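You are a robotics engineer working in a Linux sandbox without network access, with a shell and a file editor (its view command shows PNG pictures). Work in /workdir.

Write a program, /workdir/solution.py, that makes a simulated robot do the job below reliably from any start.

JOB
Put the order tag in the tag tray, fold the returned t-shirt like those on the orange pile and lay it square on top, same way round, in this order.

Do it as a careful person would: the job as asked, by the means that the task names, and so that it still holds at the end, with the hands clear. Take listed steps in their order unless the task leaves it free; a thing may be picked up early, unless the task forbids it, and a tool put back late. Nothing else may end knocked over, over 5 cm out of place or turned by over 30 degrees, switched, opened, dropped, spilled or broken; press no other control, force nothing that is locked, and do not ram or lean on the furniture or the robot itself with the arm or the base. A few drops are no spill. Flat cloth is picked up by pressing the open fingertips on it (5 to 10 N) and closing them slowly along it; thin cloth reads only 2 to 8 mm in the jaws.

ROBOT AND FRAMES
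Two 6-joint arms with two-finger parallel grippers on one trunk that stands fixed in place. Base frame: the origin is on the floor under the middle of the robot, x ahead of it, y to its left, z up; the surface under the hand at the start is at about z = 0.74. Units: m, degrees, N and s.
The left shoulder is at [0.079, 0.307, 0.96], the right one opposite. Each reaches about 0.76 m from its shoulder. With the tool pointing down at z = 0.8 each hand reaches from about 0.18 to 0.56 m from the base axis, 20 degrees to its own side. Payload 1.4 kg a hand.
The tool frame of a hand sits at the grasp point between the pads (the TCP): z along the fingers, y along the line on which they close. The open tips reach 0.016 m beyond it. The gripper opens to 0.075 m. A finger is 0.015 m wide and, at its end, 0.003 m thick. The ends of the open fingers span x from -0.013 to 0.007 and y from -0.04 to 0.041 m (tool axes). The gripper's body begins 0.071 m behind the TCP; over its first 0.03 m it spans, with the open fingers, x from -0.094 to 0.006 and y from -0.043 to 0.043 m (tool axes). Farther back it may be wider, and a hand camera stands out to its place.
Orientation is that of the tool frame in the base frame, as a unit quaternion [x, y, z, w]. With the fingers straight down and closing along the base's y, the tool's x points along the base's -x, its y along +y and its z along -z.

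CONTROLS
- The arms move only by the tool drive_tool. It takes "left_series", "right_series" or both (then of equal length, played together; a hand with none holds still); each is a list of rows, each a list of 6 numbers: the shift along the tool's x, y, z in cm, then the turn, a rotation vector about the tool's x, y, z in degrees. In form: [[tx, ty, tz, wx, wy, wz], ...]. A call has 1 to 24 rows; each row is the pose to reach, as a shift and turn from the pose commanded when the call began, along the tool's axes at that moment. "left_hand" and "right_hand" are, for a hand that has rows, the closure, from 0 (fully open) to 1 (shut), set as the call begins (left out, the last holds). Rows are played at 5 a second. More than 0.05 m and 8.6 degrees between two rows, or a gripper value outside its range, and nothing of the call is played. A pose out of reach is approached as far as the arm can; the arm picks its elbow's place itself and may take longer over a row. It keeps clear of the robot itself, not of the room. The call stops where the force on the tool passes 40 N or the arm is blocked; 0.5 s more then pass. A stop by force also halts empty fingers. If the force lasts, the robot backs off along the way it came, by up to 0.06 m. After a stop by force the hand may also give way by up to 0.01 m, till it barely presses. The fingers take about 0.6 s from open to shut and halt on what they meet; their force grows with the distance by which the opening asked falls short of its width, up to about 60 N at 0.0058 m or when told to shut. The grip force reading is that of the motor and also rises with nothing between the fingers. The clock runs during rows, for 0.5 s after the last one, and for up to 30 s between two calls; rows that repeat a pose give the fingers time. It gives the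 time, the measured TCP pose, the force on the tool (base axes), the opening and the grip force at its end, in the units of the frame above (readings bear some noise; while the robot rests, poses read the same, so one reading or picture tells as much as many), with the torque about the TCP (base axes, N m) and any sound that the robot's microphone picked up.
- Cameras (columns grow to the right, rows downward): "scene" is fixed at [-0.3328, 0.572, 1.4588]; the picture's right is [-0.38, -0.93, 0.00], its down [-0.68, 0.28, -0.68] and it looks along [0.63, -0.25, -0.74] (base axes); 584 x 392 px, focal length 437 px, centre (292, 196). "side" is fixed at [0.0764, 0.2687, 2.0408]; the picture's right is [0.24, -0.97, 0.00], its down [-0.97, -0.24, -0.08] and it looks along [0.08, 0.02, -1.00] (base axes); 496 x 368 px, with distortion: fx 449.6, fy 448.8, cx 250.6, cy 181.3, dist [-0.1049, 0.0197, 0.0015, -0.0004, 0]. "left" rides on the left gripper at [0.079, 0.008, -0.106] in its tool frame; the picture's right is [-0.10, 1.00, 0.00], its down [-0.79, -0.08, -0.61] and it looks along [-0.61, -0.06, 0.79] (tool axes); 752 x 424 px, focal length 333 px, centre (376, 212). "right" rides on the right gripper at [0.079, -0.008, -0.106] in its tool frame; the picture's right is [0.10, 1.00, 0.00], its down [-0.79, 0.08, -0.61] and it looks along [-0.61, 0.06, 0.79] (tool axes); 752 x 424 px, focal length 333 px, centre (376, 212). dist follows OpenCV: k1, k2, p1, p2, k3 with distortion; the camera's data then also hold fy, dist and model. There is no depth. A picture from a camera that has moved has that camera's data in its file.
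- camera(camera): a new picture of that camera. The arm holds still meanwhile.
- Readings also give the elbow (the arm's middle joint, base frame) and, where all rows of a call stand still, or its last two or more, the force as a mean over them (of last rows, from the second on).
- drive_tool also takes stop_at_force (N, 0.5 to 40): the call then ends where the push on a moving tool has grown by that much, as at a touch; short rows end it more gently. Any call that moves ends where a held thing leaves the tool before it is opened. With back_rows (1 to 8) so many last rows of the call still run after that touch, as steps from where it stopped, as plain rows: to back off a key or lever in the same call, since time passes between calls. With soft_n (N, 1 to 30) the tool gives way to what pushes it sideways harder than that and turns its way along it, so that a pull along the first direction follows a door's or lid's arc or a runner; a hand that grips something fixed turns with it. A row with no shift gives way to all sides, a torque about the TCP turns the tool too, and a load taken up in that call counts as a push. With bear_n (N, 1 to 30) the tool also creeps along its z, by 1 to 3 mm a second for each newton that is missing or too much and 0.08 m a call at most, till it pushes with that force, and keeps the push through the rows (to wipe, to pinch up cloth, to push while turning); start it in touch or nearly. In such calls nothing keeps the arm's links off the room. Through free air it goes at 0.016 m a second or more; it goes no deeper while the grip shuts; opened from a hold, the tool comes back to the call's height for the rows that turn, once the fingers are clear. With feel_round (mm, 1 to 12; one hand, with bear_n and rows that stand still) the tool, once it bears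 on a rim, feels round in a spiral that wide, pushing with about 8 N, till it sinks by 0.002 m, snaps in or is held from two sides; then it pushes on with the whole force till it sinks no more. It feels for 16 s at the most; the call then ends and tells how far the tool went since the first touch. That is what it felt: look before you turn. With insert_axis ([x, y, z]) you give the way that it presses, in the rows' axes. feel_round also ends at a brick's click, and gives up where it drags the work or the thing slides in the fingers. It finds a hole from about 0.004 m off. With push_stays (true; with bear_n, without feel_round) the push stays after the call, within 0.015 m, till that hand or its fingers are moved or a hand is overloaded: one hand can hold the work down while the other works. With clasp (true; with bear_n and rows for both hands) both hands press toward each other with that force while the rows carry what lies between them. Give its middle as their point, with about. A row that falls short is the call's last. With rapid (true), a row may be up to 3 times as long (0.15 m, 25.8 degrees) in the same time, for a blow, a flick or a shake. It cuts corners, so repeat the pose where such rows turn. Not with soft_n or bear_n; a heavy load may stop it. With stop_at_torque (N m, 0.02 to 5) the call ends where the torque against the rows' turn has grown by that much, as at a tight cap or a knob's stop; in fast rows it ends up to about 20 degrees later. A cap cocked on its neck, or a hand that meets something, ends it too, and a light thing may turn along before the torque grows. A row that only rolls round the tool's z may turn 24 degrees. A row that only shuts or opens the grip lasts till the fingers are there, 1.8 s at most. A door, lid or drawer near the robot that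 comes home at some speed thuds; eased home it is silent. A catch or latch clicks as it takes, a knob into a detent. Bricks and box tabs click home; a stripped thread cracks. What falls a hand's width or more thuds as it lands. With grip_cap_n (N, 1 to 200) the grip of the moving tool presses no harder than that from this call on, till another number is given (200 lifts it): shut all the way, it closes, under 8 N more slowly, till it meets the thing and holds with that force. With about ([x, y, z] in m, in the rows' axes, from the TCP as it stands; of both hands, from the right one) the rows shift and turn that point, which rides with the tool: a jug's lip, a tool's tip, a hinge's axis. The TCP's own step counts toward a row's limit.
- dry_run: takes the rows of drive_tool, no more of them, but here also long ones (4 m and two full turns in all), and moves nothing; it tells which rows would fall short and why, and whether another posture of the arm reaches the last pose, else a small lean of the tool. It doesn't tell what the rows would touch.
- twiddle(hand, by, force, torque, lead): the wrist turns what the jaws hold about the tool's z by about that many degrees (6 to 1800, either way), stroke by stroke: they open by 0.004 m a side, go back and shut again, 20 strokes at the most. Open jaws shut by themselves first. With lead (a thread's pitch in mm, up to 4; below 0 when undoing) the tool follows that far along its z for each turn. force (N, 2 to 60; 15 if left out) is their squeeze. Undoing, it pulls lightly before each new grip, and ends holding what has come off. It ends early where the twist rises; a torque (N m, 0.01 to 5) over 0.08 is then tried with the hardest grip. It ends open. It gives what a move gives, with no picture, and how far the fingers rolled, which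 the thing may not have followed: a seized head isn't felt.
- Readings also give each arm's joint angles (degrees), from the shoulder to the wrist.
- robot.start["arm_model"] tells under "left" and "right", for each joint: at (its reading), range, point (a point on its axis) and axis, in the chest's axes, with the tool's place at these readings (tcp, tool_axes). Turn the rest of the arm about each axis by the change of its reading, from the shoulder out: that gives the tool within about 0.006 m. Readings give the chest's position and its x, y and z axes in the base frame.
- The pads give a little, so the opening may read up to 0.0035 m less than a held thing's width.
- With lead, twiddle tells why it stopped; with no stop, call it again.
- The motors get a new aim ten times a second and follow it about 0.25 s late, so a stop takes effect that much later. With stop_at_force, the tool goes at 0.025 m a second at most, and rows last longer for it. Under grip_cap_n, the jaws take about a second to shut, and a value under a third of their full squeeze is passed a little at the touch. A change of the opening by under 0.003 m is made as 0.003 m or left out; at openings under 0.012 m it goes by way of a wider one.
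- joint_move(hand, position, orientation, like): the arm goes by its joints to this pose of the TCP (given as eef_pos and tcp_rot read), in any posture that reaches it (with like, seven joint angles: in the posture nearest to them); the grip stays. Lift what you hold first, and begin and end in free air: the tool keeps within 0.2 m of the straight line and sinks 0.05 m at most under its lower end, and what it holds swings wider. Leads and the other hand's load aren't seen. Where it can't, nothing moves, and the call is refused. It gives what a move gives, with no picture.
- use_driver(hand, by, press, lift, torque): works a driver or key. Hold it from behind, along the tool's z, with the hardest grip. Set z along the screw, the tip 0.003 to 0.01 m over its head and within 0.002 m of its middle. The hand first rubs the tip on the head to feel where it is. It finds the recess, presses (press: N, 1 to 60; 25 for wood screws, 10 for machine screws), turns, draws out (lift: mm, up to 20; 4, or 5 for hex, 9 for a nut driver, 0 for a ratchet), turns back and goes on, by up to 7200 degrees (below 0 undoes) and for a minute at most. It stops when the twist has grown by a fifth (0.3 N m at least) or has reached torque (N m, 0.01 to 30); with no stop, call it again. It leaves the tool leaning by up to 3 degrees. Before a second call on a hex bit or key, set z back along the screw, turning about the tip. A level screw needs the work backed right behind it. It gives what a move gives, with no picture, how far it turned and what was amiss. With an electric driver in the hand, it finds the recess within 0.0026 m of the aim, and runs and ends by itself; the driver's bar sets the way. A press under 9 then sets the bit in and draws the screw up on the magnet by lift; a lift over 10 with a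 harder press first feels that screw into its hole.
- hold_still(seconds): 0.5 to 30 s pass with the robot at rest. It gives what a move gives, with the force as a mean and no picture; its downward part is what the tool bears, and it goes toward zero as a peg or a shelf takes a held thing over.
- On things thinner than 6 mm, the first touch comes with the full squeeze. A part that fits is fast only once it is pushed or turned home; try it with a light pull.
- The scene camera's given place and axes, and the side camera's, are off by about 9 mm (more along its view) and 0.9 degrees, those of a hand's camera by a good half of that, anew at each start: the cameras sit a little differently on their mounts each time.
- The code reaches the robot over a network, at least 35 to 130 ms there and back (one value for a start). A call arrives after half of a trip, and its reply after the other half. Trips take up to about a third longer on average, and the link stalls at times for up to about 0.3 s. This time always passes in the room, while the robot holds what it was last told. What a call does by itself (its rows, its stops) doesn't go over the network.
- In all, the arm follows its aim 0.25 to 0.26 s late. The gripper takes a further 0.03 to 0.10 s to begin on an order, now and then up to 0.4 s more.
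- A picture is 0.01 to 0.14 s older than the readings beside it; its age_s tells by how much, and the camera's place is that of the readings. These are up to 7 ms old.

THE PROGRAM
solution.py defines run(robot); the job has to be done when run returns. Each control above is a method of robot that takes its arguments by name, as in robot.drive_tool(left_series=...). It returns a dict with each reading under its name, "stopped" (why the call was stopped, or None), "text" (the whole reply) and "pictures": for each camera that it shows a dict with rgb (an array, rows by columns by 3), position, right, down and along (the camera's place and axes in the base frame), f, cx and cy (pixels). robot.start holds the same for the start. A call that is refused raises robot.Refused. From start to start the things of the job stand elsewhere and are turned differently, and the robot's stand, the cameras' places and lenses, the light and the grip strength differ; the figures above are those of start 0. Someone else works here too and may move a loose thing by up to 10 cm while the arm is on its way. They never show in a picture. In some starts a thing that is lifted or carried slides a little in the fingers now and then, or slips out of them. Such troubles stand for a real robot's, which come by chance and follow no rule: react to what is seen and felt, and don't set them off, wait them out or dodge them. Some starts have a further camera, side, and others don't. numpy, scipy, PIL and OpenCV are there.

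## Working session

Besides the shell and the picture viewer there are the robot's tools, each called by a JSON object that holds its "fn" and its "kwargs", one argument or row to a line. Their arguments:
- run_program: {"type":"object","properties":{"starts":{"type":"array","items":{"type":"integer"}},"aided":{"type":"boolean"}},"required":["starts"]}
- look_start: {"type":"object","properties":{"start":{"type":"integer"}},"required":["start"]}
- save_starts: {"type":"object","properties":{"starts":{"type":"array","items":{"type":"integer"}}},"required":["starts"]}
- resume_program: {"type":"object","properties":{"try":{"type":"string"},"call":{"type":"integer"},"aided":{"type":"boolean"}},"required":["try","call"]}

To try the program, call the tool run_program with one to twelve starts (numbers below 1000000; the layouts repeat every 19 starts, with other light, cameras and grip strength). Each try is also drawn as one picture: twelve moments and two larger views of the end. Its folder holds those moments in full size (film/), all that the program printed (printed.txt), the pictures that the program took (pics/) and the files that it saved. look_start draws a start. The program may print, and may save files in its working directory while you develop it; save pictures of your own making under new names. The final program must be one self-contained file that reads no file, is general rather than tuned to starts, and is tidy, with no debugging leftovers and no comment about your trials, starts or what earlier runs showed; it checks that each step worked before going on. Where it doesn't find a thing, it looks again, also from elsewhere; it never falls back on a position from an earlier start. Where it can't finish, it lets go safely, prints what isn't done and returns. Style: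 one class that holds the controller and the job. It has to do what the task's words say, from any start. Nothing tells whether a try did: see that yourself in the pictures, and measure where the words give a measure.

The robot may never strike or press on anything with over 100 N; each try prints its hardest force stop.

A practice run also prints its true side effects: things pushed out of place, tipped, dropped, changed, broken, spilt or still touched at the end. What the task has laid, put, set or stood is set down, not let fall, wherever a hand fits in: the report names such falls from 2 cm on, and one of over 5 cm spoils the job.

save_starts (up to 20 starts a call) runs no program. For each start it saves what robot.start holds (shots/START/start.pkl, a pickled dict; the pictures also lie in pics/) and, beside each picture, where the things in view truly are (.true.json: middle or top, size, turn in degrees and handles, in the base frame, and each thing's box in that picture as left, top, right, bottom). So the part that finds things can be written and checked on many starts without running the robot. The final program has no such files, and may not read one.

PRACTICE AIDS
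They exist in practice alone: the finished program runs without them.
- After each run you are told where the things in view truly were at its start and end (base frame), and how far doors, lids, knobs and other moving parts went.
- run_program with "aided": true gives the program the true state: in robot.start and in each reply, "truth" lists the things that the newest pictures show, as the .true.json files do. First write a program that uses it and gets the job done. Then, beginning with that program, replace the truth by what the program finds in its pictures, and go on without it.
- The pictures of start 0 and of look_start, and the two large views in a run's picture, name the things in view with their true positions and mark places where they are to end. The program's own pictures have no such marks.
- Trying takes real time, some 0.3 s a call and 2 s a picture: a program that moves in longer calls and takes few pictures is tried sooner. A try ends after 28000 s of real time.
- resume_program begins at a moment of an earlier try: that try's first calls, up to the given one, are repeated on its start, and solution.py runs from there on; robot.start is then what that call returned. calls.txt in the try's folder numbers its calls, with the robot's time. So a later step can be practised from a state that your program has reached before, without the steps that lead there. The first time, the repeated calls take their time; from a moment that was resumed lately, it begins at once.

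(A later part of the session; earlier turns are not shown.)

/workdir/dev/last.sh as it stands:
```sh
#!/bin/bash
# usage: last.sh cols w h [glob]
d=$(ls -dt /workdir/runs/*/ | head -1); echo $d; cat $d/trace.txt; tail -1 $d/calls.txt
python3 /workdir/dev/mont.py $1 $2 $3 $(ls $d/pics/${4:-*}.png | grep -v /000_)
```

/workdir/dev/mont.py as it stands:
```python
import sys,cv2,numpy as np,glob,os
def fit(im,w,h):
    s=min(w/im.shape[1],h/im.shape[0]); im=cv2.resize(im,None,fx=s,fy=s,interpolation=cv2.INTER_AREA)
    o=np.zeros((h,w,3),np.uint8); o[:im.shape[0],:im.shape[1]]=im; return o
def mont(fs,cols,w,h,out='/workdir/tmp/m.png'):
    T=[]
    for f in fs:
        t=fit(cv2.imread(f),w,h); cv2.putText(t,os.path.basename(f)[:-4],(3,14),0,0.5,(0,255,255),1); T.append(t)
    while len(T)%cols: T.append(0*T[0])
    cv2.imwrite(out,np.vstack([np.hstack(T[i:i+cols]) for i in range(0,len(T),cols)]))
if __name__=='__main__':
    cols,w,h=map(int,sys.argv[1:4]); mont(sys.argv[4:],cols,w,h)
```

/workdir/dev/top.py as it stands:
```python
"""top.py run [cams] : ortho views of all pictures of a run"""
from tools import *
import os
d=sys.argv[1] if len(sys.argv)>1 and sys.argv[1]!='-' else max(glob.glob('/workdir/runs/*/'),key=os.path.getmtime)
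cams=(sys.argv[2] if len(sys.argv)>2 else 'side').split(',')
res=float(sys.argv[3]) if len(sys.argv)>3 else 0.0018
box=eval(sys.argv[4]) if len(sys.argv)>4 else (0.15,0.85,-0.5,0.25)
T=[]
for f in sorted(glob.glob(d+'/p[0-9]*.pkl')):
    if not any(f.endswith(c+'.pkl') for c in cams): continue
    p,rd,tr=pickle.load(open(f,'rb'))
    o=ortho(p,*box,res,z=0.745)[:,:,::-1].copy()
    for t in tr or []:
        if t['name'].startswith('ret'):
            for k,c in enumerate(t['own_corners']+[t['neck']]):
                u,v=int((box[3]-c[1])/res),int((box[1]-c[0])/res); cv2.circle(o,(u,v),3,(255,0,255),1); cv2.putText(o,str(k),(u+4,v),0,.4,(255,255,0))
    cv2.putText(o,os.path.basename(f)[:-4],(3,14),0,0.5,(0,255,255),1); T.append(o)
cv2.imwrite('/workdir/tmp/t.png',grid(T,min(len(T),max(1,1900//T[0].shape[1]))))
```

```bash
cd /workdir; dev/last.sh 3 600 338 "0[2-9]*[tf]" | cut -c1-230; python3 dev/top.py
```

```text
/workdir/runs/010_start16/
[1] t=110.1 press right p=[ 0.487 -0.021  0.754] err=[ 3. -5. 13.] rot=[-1. -0. -1.] F=[-3.8, -2.0, 16.0] w=0.0451 g=0.0
[2] t=115.7 shut right p=[ 0.492 -0.023  0.753] err=[ 7. -7. 12.] rot=[-2. -1. -0.] F=[-1.9, -2.0, 14.2] w=0.0071 g=27.5
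[4] t=120.3 pulled right p=[ 0.58  -0.241  0.777] err=[ 0. -1.  3.] rot=[-0. -0.  0.] F=[-4.5, -0.4, 0.5] w=0.0066 g=25.6
[8] shirt {'own_corners': [[0.345, -0.223, 0.774], [0.385, -0.176, 0.742], [0.578, -0.185, 0.758], [0.596, -0.237, 0.784]], 'neck': [0.659, -0.226, 0.777], 'top_z': 0.807, 'lies_open': 0.29}
[9] t=129.6 press left p=[ 0.562 -0.182  0.76 ] err=[ 7. -3. 25.] rot=[-2. -0.  0.] F=[-12.8, 13.3, 32.3] w=0.0449 g=0.1
[10] t=135.2 shut left p=[ 0.561 -0.183  0.76 ] err=[ 6. -4. 25.] rot=[-1. -1.  0.] F=[-7.1, 7.1, 30.1] w=0.0077 g=10.9
[13] shirt {'own_corners': [[0.285, -0.117, 0.747], [0.39, -0.174, 0.742], [0.549, -0.065, 0.743], [0.501, 0.046, 0.836]], 'neck': [0.523, 0.082, 0.779], 'top_z': 0.905, 'lies_open': 0.43}
[14] t=141.5 far right p=[ 0.456 -0.049  0.854] err=[-32. -82. 112.] rot=[ -0.   1. -10.] F=[-1.7, -1.1, -0.6] w=0.0451 g=0.1
[]
[14] t=141.5 press right p=[ 0.456 -0.049  0.854] err=[-32. -82. 112.] rot=[ -0.   1. -10.] F=[-1.7, -1.1, -0.6] w=0.0451 g=0.1
[15] t=142.5 far right p=[ 0.457 -0.05   0.854] err=[-32. -83. 112.] rot=[ -0.   1. -10.] F=[0.9, -0.1, 0.3] w=0.0 g=37.1
[]
[15] t=142.5 shut right p=[ 0.457 -0.05   0.854] err=[-32. -83. 112.] rot=[ -0.   1. -10.] F=[0.9, -0.1, 0.3] w=0.0 g=37.1
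[17] t=144.9 far left p=[ 0.478 -0.012  0.996] err=[  -3.    3. -243.] rot=[24. 32. -0.] F=[-1.1, -0.4, -1.4] w=0.0073 g=9.2
[]
[17] t=144.9 far right p=[ 0.411 -0.26   1.072] err=[ -62.  -75. -174.] rot=[-9. 44. -9.] F=[-1.5, -0.2, -0.9] w=0.0 g=37.0
[]
[18] t=145.7 far left p=[0.478 0.    1.004] err=[  -3.    1. -235.] rot=[23. 32. -0.] F=[-3.6, 1.7, -1.9] w=0.0073 g=9.8
[]
[18] t=145.7 far right p=[ 0.409 -0.273  1.073] err=[ -63.  -73. -173.] rot=[-8. 44. -9.] F=[1.0, 0.6, 0.5] w=0.0 g=37.6
[]
stretch 0.2 0.273 -0.6
[19] t=146.6 far left p=[0.479 0.012 1.009] err=[  -2.    0. -230.] rot=[23. 32. -0.] F=[-0.4, -0.2, 0.6] w=0.0073 g=9.1
[]
[19] t=146.6 far right p=[ 0.408 -0.275  1.073] err=[ -65.  -62. -172.] rot=[-8. 43. -8.] F=[-2.4, 0.3, -2.5] w=0.0 g=37.1
[]
stretch 0.225 0.287 0.2
[20] t=147.5 far left p=[0.48  0.023 1.013] err=[  -0.   -1. -225.] rot=[23. 32. -0.] F=[2.1, -3.0, 1.3] w=0.0073 g=9.2
[]
[20] t=147.5 far right p=[ 0.407 -0.287  1.075] err=[ -66.  -62. -171.] rot=[-8. 43. -8.] F=[2.0, 0.7, 1.3] w=0.0 g=37.1
[]
stretch 0.25 0.31 1.9
[21] t=148.3 far left p=[0.482 0.035 1.019] err=[   1.   -2. -220.] rot=[23. 32. -0.] F=[0.4, -0.6, -0.7] w=0.0073 g=9.7
[]
[21] t=148.3 far right p=[ 0.407 -0.298  1.076] err=[ -66.  -61. -170.] rot=[-8. 43. -8.] F=[1.1, 0.2, -0.8] w=0.0 g=37.4
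[]
stretch 0.275 0.334 0.4
[22] t=149.1 far left p=[0.483 0.046 1.022] err=[   3.   -4. -217.] rot=[23. 32. -0.] F=[-1.9, 1.2, -1.5] w=0.0073 g=9.6
[]
[22] t=149.1 far right p=[ 0.405 -0.31   1.078] err=[ -67.  -60. -168.] rot=[-8. 43. -8.] F=[2.1, -0.3, 0.5] w=0.0 g=37.3
[]
stretch 0.3 0.356 -0.8
[23] t=149.8 far left p=[0.485 0.057 1.025] err=[   4.   -5. -214.] rot=[23. 32. -0.] F=[3.1, -2.0, 1.1] w=0.0073 g=9.8
[]
[23] t=149.8 far right p=[ 0.404 -0.322  1.079] err=[ -69.  -60. -167.] rot=[-8. 43. -8.] F=[-0.3, 0.7, -0.5] w=0.0 g=37.4
[]
stretch 0.325 0.379 1.4
[24] t=150.6 far left p=[0.486 0.07  1.032] err=[   5.   -5. -207.] rot=[23. 32. -0.] F=[-2.1, 1.4, -1.7] w=0.0073 g=9.1
[]
[24] t=150.6 far right p=[ 0.404 -0.322  1.079] err=[ -69.  -47. -167.] rot=[-7. 42. -6.] F=[-1.0, -0.3, -0.9] w=0.0 g=37.3
[]
stretch 0.35 0.392 -0.8
[25] t=151.5 far left p=[0.488 0.08  1.036] err=[   7.   -7. -202.] rot=[23. 32. -0.] F=[2.1, -1.5, 0.9] w=0.0071 g=9.6
[]
[25] t=151.5 far right p=[ 0.404 -0.335  1.081] err=[ -69.  -48. -165.] rot=[-7. 42. -6.] F=[2.2, 0.8, 0.7] w=0.0 g=36.8
[]
stretch 0.375 0.415 1.1
[26] t=152.3 far left p=[0.488 0.092 1.038] err=[   8.   -8. -200.] rot=[23. 32. -1.] F=[2.6, -1.6, 0.2] w=0.0071 g=9.6
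[]
[26] t=152.3 far right p=[ 0.403 -0.348  1.083] err=[ -70.  -49. -163.] rot=[-7. 41. -6.] F=[-0.7, 0.8, -2.2] w=0.0 g=37.2
[]
stretch 0.4 0.44 1.2
[27] t=153.3 far left p=[0.49  0.103 1.046] err=[   9.   -9. -193.] rot=[23. 32. -0.] F=[-3.1, 0.8, -1.9] w=0.0071 g=8.9
[]
[27] t=153.3 far right p=[ 0.404 -0.361  1.086] err=[ -70.  -49. -159.] rot=[-7. 41. -6.] F=[-2.6, 0.6, -1.5] w=0.0 g=37.4
[]
stretch 0.425 0.464 -0.1
[28] t=154.1 far left p=[0.489 0.106 1.044] err=[   9.  -19. -195.] rot=[22. 31. -2.] F=[1.1, -1.2, -0.2] w=0.0071 g=8.9
[]
[28] t=154.1 far right p=[ 0.402 -0.373  1.088] err=[ -71.  -49. -158.] rot=[-7. 41. -6.] F=[1.3, 0.4, 1.5] w=0.0 g=37.2
[]
stretch 0.45 0.478 0.8
[29] t=154.9 far left p=[0.49  0.118 1.05 ] err=[  10.  -19. -188.] rot=[23. 31. -2.] F=[-2.2, 0.8, -0.8] w=0.0071 g=9.2
[]
[29] t=154.9 far right p=[ 0.4   -0.384  1.09 ] err=[ -73.  -48. -156.] rot=[-7. 42. -6.] F=[-1.6, -1.0, -1.9] w=0.0 g=37.3
[]
stretch 0.475 0.502 -0.9
[30] t=155.7 far left p=[0.492 0.129 1.051] err=[  11.  -21. -187.] rot=[22. 31. -2.] F=[-0.2, 0.5, -2.1] w=0.0071 g=9.6
[]
[30] t=155.7 far right p=[ 0.399 -0.396  1.092] err=[ -75.  -48. -154.] rot=[-7. 42. -6.] F=[-2.0, 1.2, -1.9] w=0.0 g=36.9
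[]
stretch 0.5 0.525 0.3
[31] t=156.5 far left p=[0.493 0.141 1.057] err=[  13.  -21. -182.] rot=[22. 31. -2.] F=[-2.6, 1.3, -1.9] w=0.0071 g=8.8
[]
[31] t=156.5 far right p=[ 0.398 -0.408  1.093] err=[ -76.  -48. -153.] rot=[-7. 42. -6.] F=[1.5, 0.6, 1.8] w=0.0 g=37.1
[]
stretch 0.525 0.549 -0.4
[32] t=157.2 far left p=[0.493 0.141 1.057] err=[  13.  -33. -181.] rot=[22. 30. -3.] F=[-1.3, 1.2, -0.9] w=0.0071 g=9.6
[]
[32] t=157.2 far right p=[ 0.397 -0.421  1.094] err=[ -77.  -48. -152.] rot=[-7. 42. -6.] F=[-2.1, 0.5, -2.2] w=0.0 g=37.1
[]
stretch 0.55 0.562 -0.3
[33] t=158.0 far left p=[0.494 0.152 1.062] err=[  13.  -35. -177.] rot=[22. 30. -3.] F=[-2.9, 0.8, -0.3] w=0.0071 g=9.4
[]
[33] t=158.0 far right p=[ 0.396 -0.433  1.097] err=[ -77.  -47. -150.] rot=[-7. 42. -6.] F=[-1.0, 0.5, 0.6] w=0.0 g=37.2
[]
stretch 0.575 0.585 -0.2
[34] shirt {'own_corners': [[0.376, 0.098, 0.775], [0.421, 0.028, 0.742], [0.535, 0.125, 0.755], [0.554, 0.123, 1.006]], 'neck': [0.563, 0.18, 0.951], 'top_z': 1.068, 'lies_open': 0.2}
[35] t=160.7 far left p=[0.494 0.152 1.064] err=[  13.  -35. -175.] rot=[22. 30. -4.] F=[0.2, -0.1, 0.5] w=0.0075 g=10.6
[]
[35] t=160.7 far right p=[ 0.399 -0.434  1.096] err=[ -75.  -49. -150.] rot=[-7. 42. -6.] F=[-2.2, 0.2, -1.3] w=0.0 g=37.0
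[]
[36] shirt {'own_corners': [[0.393, 0.084, 0.773], [0.429, 0.037, 0.742], [0.537, 0.128, 0.753], [0.555, 0.123, 1.008]], 'neck': [0.572, 0.167, 0.952], 'top_z': 1.071, 'lies_open': 0.18}
[37] t=164.5 far left p=[0.184 0.297 0.807] err=[-95. 107.  36.] rot=[23. 29.  3.] F=[1.6, 0.6, -0.2] w=0.0073 g=10.1
[]
[37] t=164.5 far right p=[ 0.004 -0.444  0.883] err=[-283.  -62.  104.] rot=[-6. 42. -3.] F=[1.2, -0.5, 0.2] w=0.0 g=37.3
[]
[37] t=164.5  left p=[0.184 0.297 0.807] err=[-95. 107.  36.] rot=[23. 29.  3.] F=[1.6, 0.6, -0.2] w=0.0073 g=10.1
[37] t=164.5  right p=[ 0.004 -0.444  0.883] err=[-283.  -62.  104.] rot=[-6. 42. -3.] F=[1.2, -0.5, 0.2] w=0.0 g=37.3
[38] t=165.7 far left p=[0.188 0.298 0.806] err=[-92. 107.  35.] rot=[23. 27.  2.] F=[2.3, -0.6, -1.0] w=0.0522 g=0.0
[]
[38] t=165.7 far right p=[ 0.003 -0.444  0.883] err=[-284.  -63.  105.] rot=[-6. 42. -3.] F=[0.9, -0.6, -0.6] w=0.0524 g=0.0
[]
[39] t=166.9 far left p=[0.245 0.261 0.889] err=[-45.  71.  11.] rot=[24. 29.  2.] F=[-1.2, 0.6, 0.7] w=0.0524 g=0.1
[]
[39] t=166.9 far right p=[ 0.082 -0.441  0.957] err=[-212.  -55.   69.] rot=[-6. 42. -2.] F=[-1.3, 1.3, -0.7] w=0.0524 g=0.1
[]
[40] t=168.1 far left p=[0.264 0.315 0.971] err=[  12. -133.  -78.] rot=[ 15.  38. -27.] F=[2.9, -0.5, -0.5] w=0.075 g=0.0
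[]
[40] t=168.1 far right p=[ 0.112 -0.478  1.014] err=[-139.   22.  -34.] rot=[-0. 45.  8.] F=[-1.3, 1.1, -1.6] w=0.075 g=0.1
[]
[41] shirt {'own_corners': [[0.34, 0.11, 0.75], [0.419, 0.1, 0.742], [0.423, 0.177, 0.75], [0.209, 0.248, 0.542]], 'neck': [0.259, 0.32, 0.742], 'top_z': 0.814, 'lies_open': 0.28}
grasps [array([0.39449974, 0.11365639]), array([0.40604696, 0.11145827])]
[43] t=169.6 far left p=[0.198 0.231 0.87 ] err=[-195.  117.  129.] rot=[22. 25.  3.] F=[0.2, 0.4, 0.2] w=0.0451 g=0.1
[]
[43] t=169.6 press left p=[0.198 0.231 0.87 ] err=[-195.  117.  129.] rot=[22. 25.  3.] F=[0.2, 0.4, 0.2] w=0.0451 g=0.1
[44] t=170.8 far left p=[0.197 0.23  0.87 ] err=[-196.  116.  129.] rot=[22. 25.  3.] F=[0.4, 0.6, 0.1] w=0.0 g=40.0
[]
[44] t=170.8 shut left p=[0.197 0.23  0.87 ] err=[-196.  116.  129.] rot=[22. 25.  3.] F=[0.4, 0.6, 0.1] w=0.0 g=40.0
[46] t=171.6 far right p=[ 0.106 -0.458  1.007] err=[-291. -581.  255.] rot=[-34.  36. -74.] F=[0.9, -0.3, 0.7] w=0.0451 g=0.1
[]
[46] t=171.6 press right p=[ 0.106 -0.458  1.007] err=[-291. -581.  255.] rot=[-34.  36. -74.] F=[0.9, -0.3, 0.7] w=0.0451 g=0.1
[47] t=172.6 far right p=[ 0.106 -0.457  1.008] err=[-291. -581.  255.] rot=[-34.  36. -74.] F=[-0.7, 0.0, -0.6] w=0.0 g=42.1
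[]
[47] t=172.6 shut right p=[ 0.106 -0.457  1.008] err=[-291. -581.  255.] rot=[-34.  36. -74.] F=[-0.7, 0.0, -0.6] w=0.0 g=42.1
[49] t=173.4 far left p=[0.215 0.209 0.877] err=[-266.  225. -360.] rot=[56. 77. 12.] F=[-1.2, 2.2, 0.4] w=0.0 g=39.9
[]
[49] t=173.4 far right p=[ 0.106 -0.457  1.007] err=[-363. -280. -248.] rot=[-16.  85. -45.] F=[-0.1, 0.6, -0.1] w=0.0 g=42.0
[]
[50] t=174.2 far left p=[0.22  0.216 0.886] err=[-261.  217. -351.] rot=[56. 77. 12.] F=[-0.8, -0.1, -0.5] w=0.0 g=39.8
[]
[50] t=174.2 far right p=[ 0.102 -0.467  1.014] err=[-367. -275. -241.] rot=[-16.  85. -45.] F=[0.4, 0.3, 0.0] w=0.0 g=41.7
[]
stretch 0.2 0.683 0.2
[51] t=174.9 far left p=[0.225 0.223 0.896] err=[-256.  212. -342.] rot=[56. 77. 12.] F=[-0.3, -0.3, -0.6] w=0.0 g=39.5
[]
[51] t=174.9 far right p=[ 0.101 -0.469  1.015] err=[-368. -264. -239.] rot=[-15.  84. -44.] F=[-0.9, 0.5, -0.9] w=0.0 g=42.6
[]
stretch 0.225 0.692 0.4
[52] t=175.7 far left p=[0.23  0.23  0.904] err=[-250.  206. -334.] rot=[56. 77. 12.] F=[-1.1, 0.9, -0.2] w=0.0 g=40.4
[]
[52] t=175.7 far right p=[ 0.098 -0.477  1.021] err=[-372. -260. -233.] rot=[-15.  84. -44.] F=[-1.0, 0.2, -1.2] w=0.0 g=42.0
[]
stretch 0.25 0.707 -0.3
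[53] t=176.5 far left p=[0.235 0.238 0.913] err=[-246.  202. -325.] rot=[56. 77. 12.] F=[-0.9, 0.3, -0.5] w=0.0 g=39.9
[]
[53] t=176.5 far right p=[ 0.093 -0.487  1.029] err=[-377. -258. -225.] rot=[-15.  84. -44.] F=[-0.7, 0.3, -1.4] w=0.0 g=42.0
[]
stretch 0.275 0.725 0.0
[54] t=177.3 far left p=[0.24  0.245 0.922] err=[-241.  196. -316.] rot=[56. 77. 12.] F=[-2.4, -0.1, -0.5] w=0.0 g=40.0
[]
[54] t=177.3 far right p=[ 0.091 -0.496  1.036] err=[-380. -255. -218.] rot=[-14.  84. -44.] F=[-0.4, -0.1, -1.7] w=0.0 g=42.1
[]
stretch 0.3 0.741 0.0
[55] t=178.0 far left p=[0.245 0.253 0.929] err=[-235.  192. -308.] rot=[56. 78. 12.] F=[1.0, -1.1, -1.3] w=0.0 g=40.6
[]
[55] t=178.0 far right p=[ 0.087 -0.506  1.043] err=[-384. -252. -210.] rot=[-15.  84. -44.] F=[-0.2, 0.8, -1.4] w=0.0 g=42.5
[]
stretch 0.325 0.759 1.0
[56] t=178.8 far left p=[0.25  0.26  0.938] err=[-231.  186. -299.] rot=[56. 77. 12.] F=[-0.9, 0.3, 0.2] w=0.0 g=40.3
[]
[56] t=178.8 far right p=[ 0.083 -0.515  1.05 ] err=[-388. -249. -203.] rot=[-15.  83. -44.] F=[-1.5, 1.1, -0.2] w=0.0 g=42.2
[]
stretch 0.35 0.775 0.4
[57] t=179.6 far left p=[0.251 0.261 0.938] err=[-230.  175. -299.] rot=[55. 77. 11.] F=[-0.6, 0.0, -0.5] w=0.0 g=40.5
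[]
[57] t=179.6 far right p=[ 0.079 -0.523  1.058] err=[-392. -245. -195.] rot=[-15.  84. -44.] F=[-1.5, 1.6, -1.6] w=0.0 g=41.9
[]
stretch 0.375 0.785 0.8
[58] t=180.3 far left p=[0.252 0.264 0.939] err=[-229.  165. -298.] rot=[54. 77. 10.] F=[-0.1, -0.2, -1.3] w=0.0 g=40.4
[]
[58] t=180.3 far right p=[ 0.075 -0.533  1.065] err=[-397. -242. -188.] rot=[-15.  84. -44.] F=[-0.8, 1.9, -1.0] w=0.0 g=42.2
[]
stretch 0.4 0.797 1.1
[59] t=181.1 far left p=[0.253 0.266 0.94 ] err=[-228.  154. -298.] rot=[53. 77.  9.] F=[-0.7, -0.1, -1.2] w=0.0 g=40.2
[]
[59] t=181.1 far right p=[ 0.072 -0.543  1.072] err=[-401. -240. -181.] rot=[-15.  84. -44.] F=[-2.5, 1.4, -1.2] w=0.0 g=42.3
[]
stretch 0.425 0.81 0.8
[60] t=181.9 far left p=[0.253 0.267 0.94 ] err=[-228.  143. -298.] rot=[52. 77.  8.] F=[-0.7, -0.4, -0.5] w=0.0 g=40.1
[]
[60] t=181.9 far right p=[ 0.068 -0.552  1.078] err=[-405. -236. -174.] rot=[-15.  84. -44.] F=[-0.2, 0.8, -0.1] w=0.0 g=41.7
[]
stretch 0.45 0.819 0.6
[61] t=182.6 far left p=[0.254 0.269 0.941] err=[-227.  132. -297.] rot=[51. 77.  7.] F=[0.1, -1.4, -0.3] w=0.0 g=40.6
[]
[61] t=182.6 far right p=[ 0.065 -0.561  1.086] err=[-408. -234. -167.] rot=[-15.  84. -44.] F=[-0.2, 0.8, -1.2] w=0.0 g=42.6
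[]
stretch 0.475 0.831 1.1
[62] t=183.4 far left p=[0.255 0.272 0.941] err=[-226.  123. -296.] rot=[50. 77.  6.] F=[-0.1, -0.1, -0.3] w=0.0 g=40.2
[]
[62] t=183.4 far right p=[ 0.06  -0.571  1.093] err=[-413. -231. -159.] rot=[-15.  84. -44.] F=[-2.0, 1.3, -1.0] w=0.0 g=42.4
[]
stretch 0.5 0.843 0.7
[63] t=184.2 far left p=[0.255 0.275 0.943] err=[-226.  113. -295.] rot=[49. 77.  5.] F=[0.4, -0.5, 0.6] w=0.0 g=39.8
[]
[63] t=184.2 far right p=[ 0.057 -0.58   1.099] err=[-417. -227. -152.] rot=[-15.  84. -44.] F=[-0.3, 0.6, -1.7] w=0.0 g=41.9
[]
stretch 0.525 0.854 0.6
[64] t=184.9 far left p=[0.256 0.276 0.943] err=[-225.  102. -295.] rot=[48. 77.  3.] F=[1.2, -0.9, 0.1] w=0.0 g=40.0
[]
[64] t=184.9 far right p=[ 0.053 -0.589  1.105] err=[-421. -224. -146.] rot=[-15.  84. -44.] F=[0.3, 1.7, -0.9] w=0.0 g=42.0
[]
stretch 0.55 0.865 1.3
[65] t=185.7 far left p=[0.257 0.279 0.945] err=[-224.   93. -293.] rot=[47. 77.  3.] F=[1.8, -0.3, 0.3] w=0.0 g=40.4
[]
[65] t=185.7 far right p=[ 0.051 -0.598  1.113] err=[-424. -220. -138.] rot=[-15.  84. -44.] F=[1.1, 1.0, 0.4] w=0.0 g=42.8
[]
stretch 0.575 0.877 0.7
[66] shirt {'own_corners': [[0.34, 0.11, 0.75], [0.419, 0.1, 0.742], [0.423, 0.177, 0.75], [0.207, 0.248, 0.542]], 'neck': [0.259, 0.32, 0.742], 'top_z': 0.814, 'lies_open': 0.28}
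[67] t=187.3 far left p=[0.26  0.286 0.943] err=[-221.   99. -295.] rot=[48. 77.  3.] F=[-1.8, 2.4, -0.1] w=0.0 g=40.5
[]
[67] t=187.3 far right p=[ 0.057 -0.598  1.115] err=[-417. -220. -136.] rot=[-15.  84. -44.] F=[-0.2, -0.3, -0.3] w=0.0 g=42.2
[]
[68] shirt {'own_corners': [[0.34, 0.11, 0.75], [0.419, 0.1, 0.742], [0.423, 0.177, 0.75], [0.207, 0.248, 0.542]], 'neck': [0.259, 0.32, 0.742], 'top_z': 0.814, 'lies_open': 0.28}
[70] t=191.6 far left p=[0.142 0.51  1.009] err=[-127.  175.  237.] rot=[44. 63. -9.] F=[0.9, -0.6, -1.1] w=0.0 g=39.8
[]
[70] t=191.6 far right p=[-0.217 -0.67   1.152] err=[-497. -135.  384.] rot=[-19.  71. -16.] F=[-0.3, -0.4, -0.8] w=0.0 g=42.3
[]
[70] t=191.6  left p=[0.142 0.51  1.009] err=[-127.  175.  237.] rot=[44. 63. -9.] F=[0.9, -0.6, -1.1] w=0.0 g=39.8
[70] t=191.6  right p=[-0.217 -0.67   1.152] err=[-497. -135.  384.] rot=[-19.  71. -16.] F=[-0.3, -0.4, -0.8] w=0.0 g=42.3
[71] t=192.8 far left p=[0.142 0.511 1.01 ] err=[-127.  175.  237.] rot=[44. 63. -9.] F=[-0.3, 0.0, -0.4] w=0.0525 g=0.2
[]
[71] t=192.8 far right p=[-0.217 -0.67   1.154] err=[-497. -134.  386.] rot=[-19.  71. -16.] F=[-0.8, -2.9, 0.9] w=0.052 g=0.1
[]
[72] t=193.6 far left p=[0.152 0.505 1.011] err=[-128.  169.  131.] rot=[45. 63. -9.] F=[-2.5, 0.3, -1.0] w=0.0525 g=0.0
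[]
[72] t=193.6 far right p=[-0.182 -0.67   1.163] err=[-470. -136.  285.] rot=[-20.  70. -17.] F=[-0.4, 1.3, -0.9] w=0.052 g=0.1
[]
[73] t=194.3 far left p=[0.152 0.505 1.011] err=[-99.  56. -39.] rot=[ 39.  72. -15.] F=[-1.8, -0.8, -0.2] w=0.075 g=0.2
[]
[73] t=194.3 far right p=[-0.152 -0.659  1.177] err=[-407. -164.  137.] rot=[-20.  72. -24.] F=[-0.9, 1.0, -1.3] w=0.075 g=0.0
[]
[74] shirt {'own_corners': [[0.34, 0.11, 0.75], [0.419, 0.1, 0.742], [0.423, 0.177, 0.75], [0.207, 0.248, 0.542]], 'neck': [0.259, 0.32, 0.742], 'top_z': 0.814, 'lies_open': 0.28}
[75] t=196.9 far right p=[-0.099 -0.367  0.982] err=[-399. -230.  -68.] rot=[-20.  72. -23.] F=[-0.7, 0.1, 1.4] w=0.075 g=0.0
[]
[76] shirt {'own_corners': [[0.34, 0.11, 0.75], [0.419, 0.1, 0.742], [0.423, 0.177, 0.75], [0.207, 0.248, 0.542]], 'neck': [0.259, 0.32, 0.742], 'top_z': 0.814, 'lies_open': 0.28}
[78] t=199.0 far right p=[-0.14  -0.624  1.131] err=[-425. -181.   90.] rot=[-21.  72. -25.] F=[0.6, 0.9, -1.1] w=0.075 g=0.1
[]
[79] shirt {'own_corners': [[0.34, 0.11, 0.75], [0.419, 0.1, 0.742], [0.423, 0.177, 0.75], [0.207, 0.248, 0.542]], 'neck': [0.259, 0.32, 0.742], 'top_z': 0.814, 'lies_open': 0.28}
136 199.1 s camera
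```

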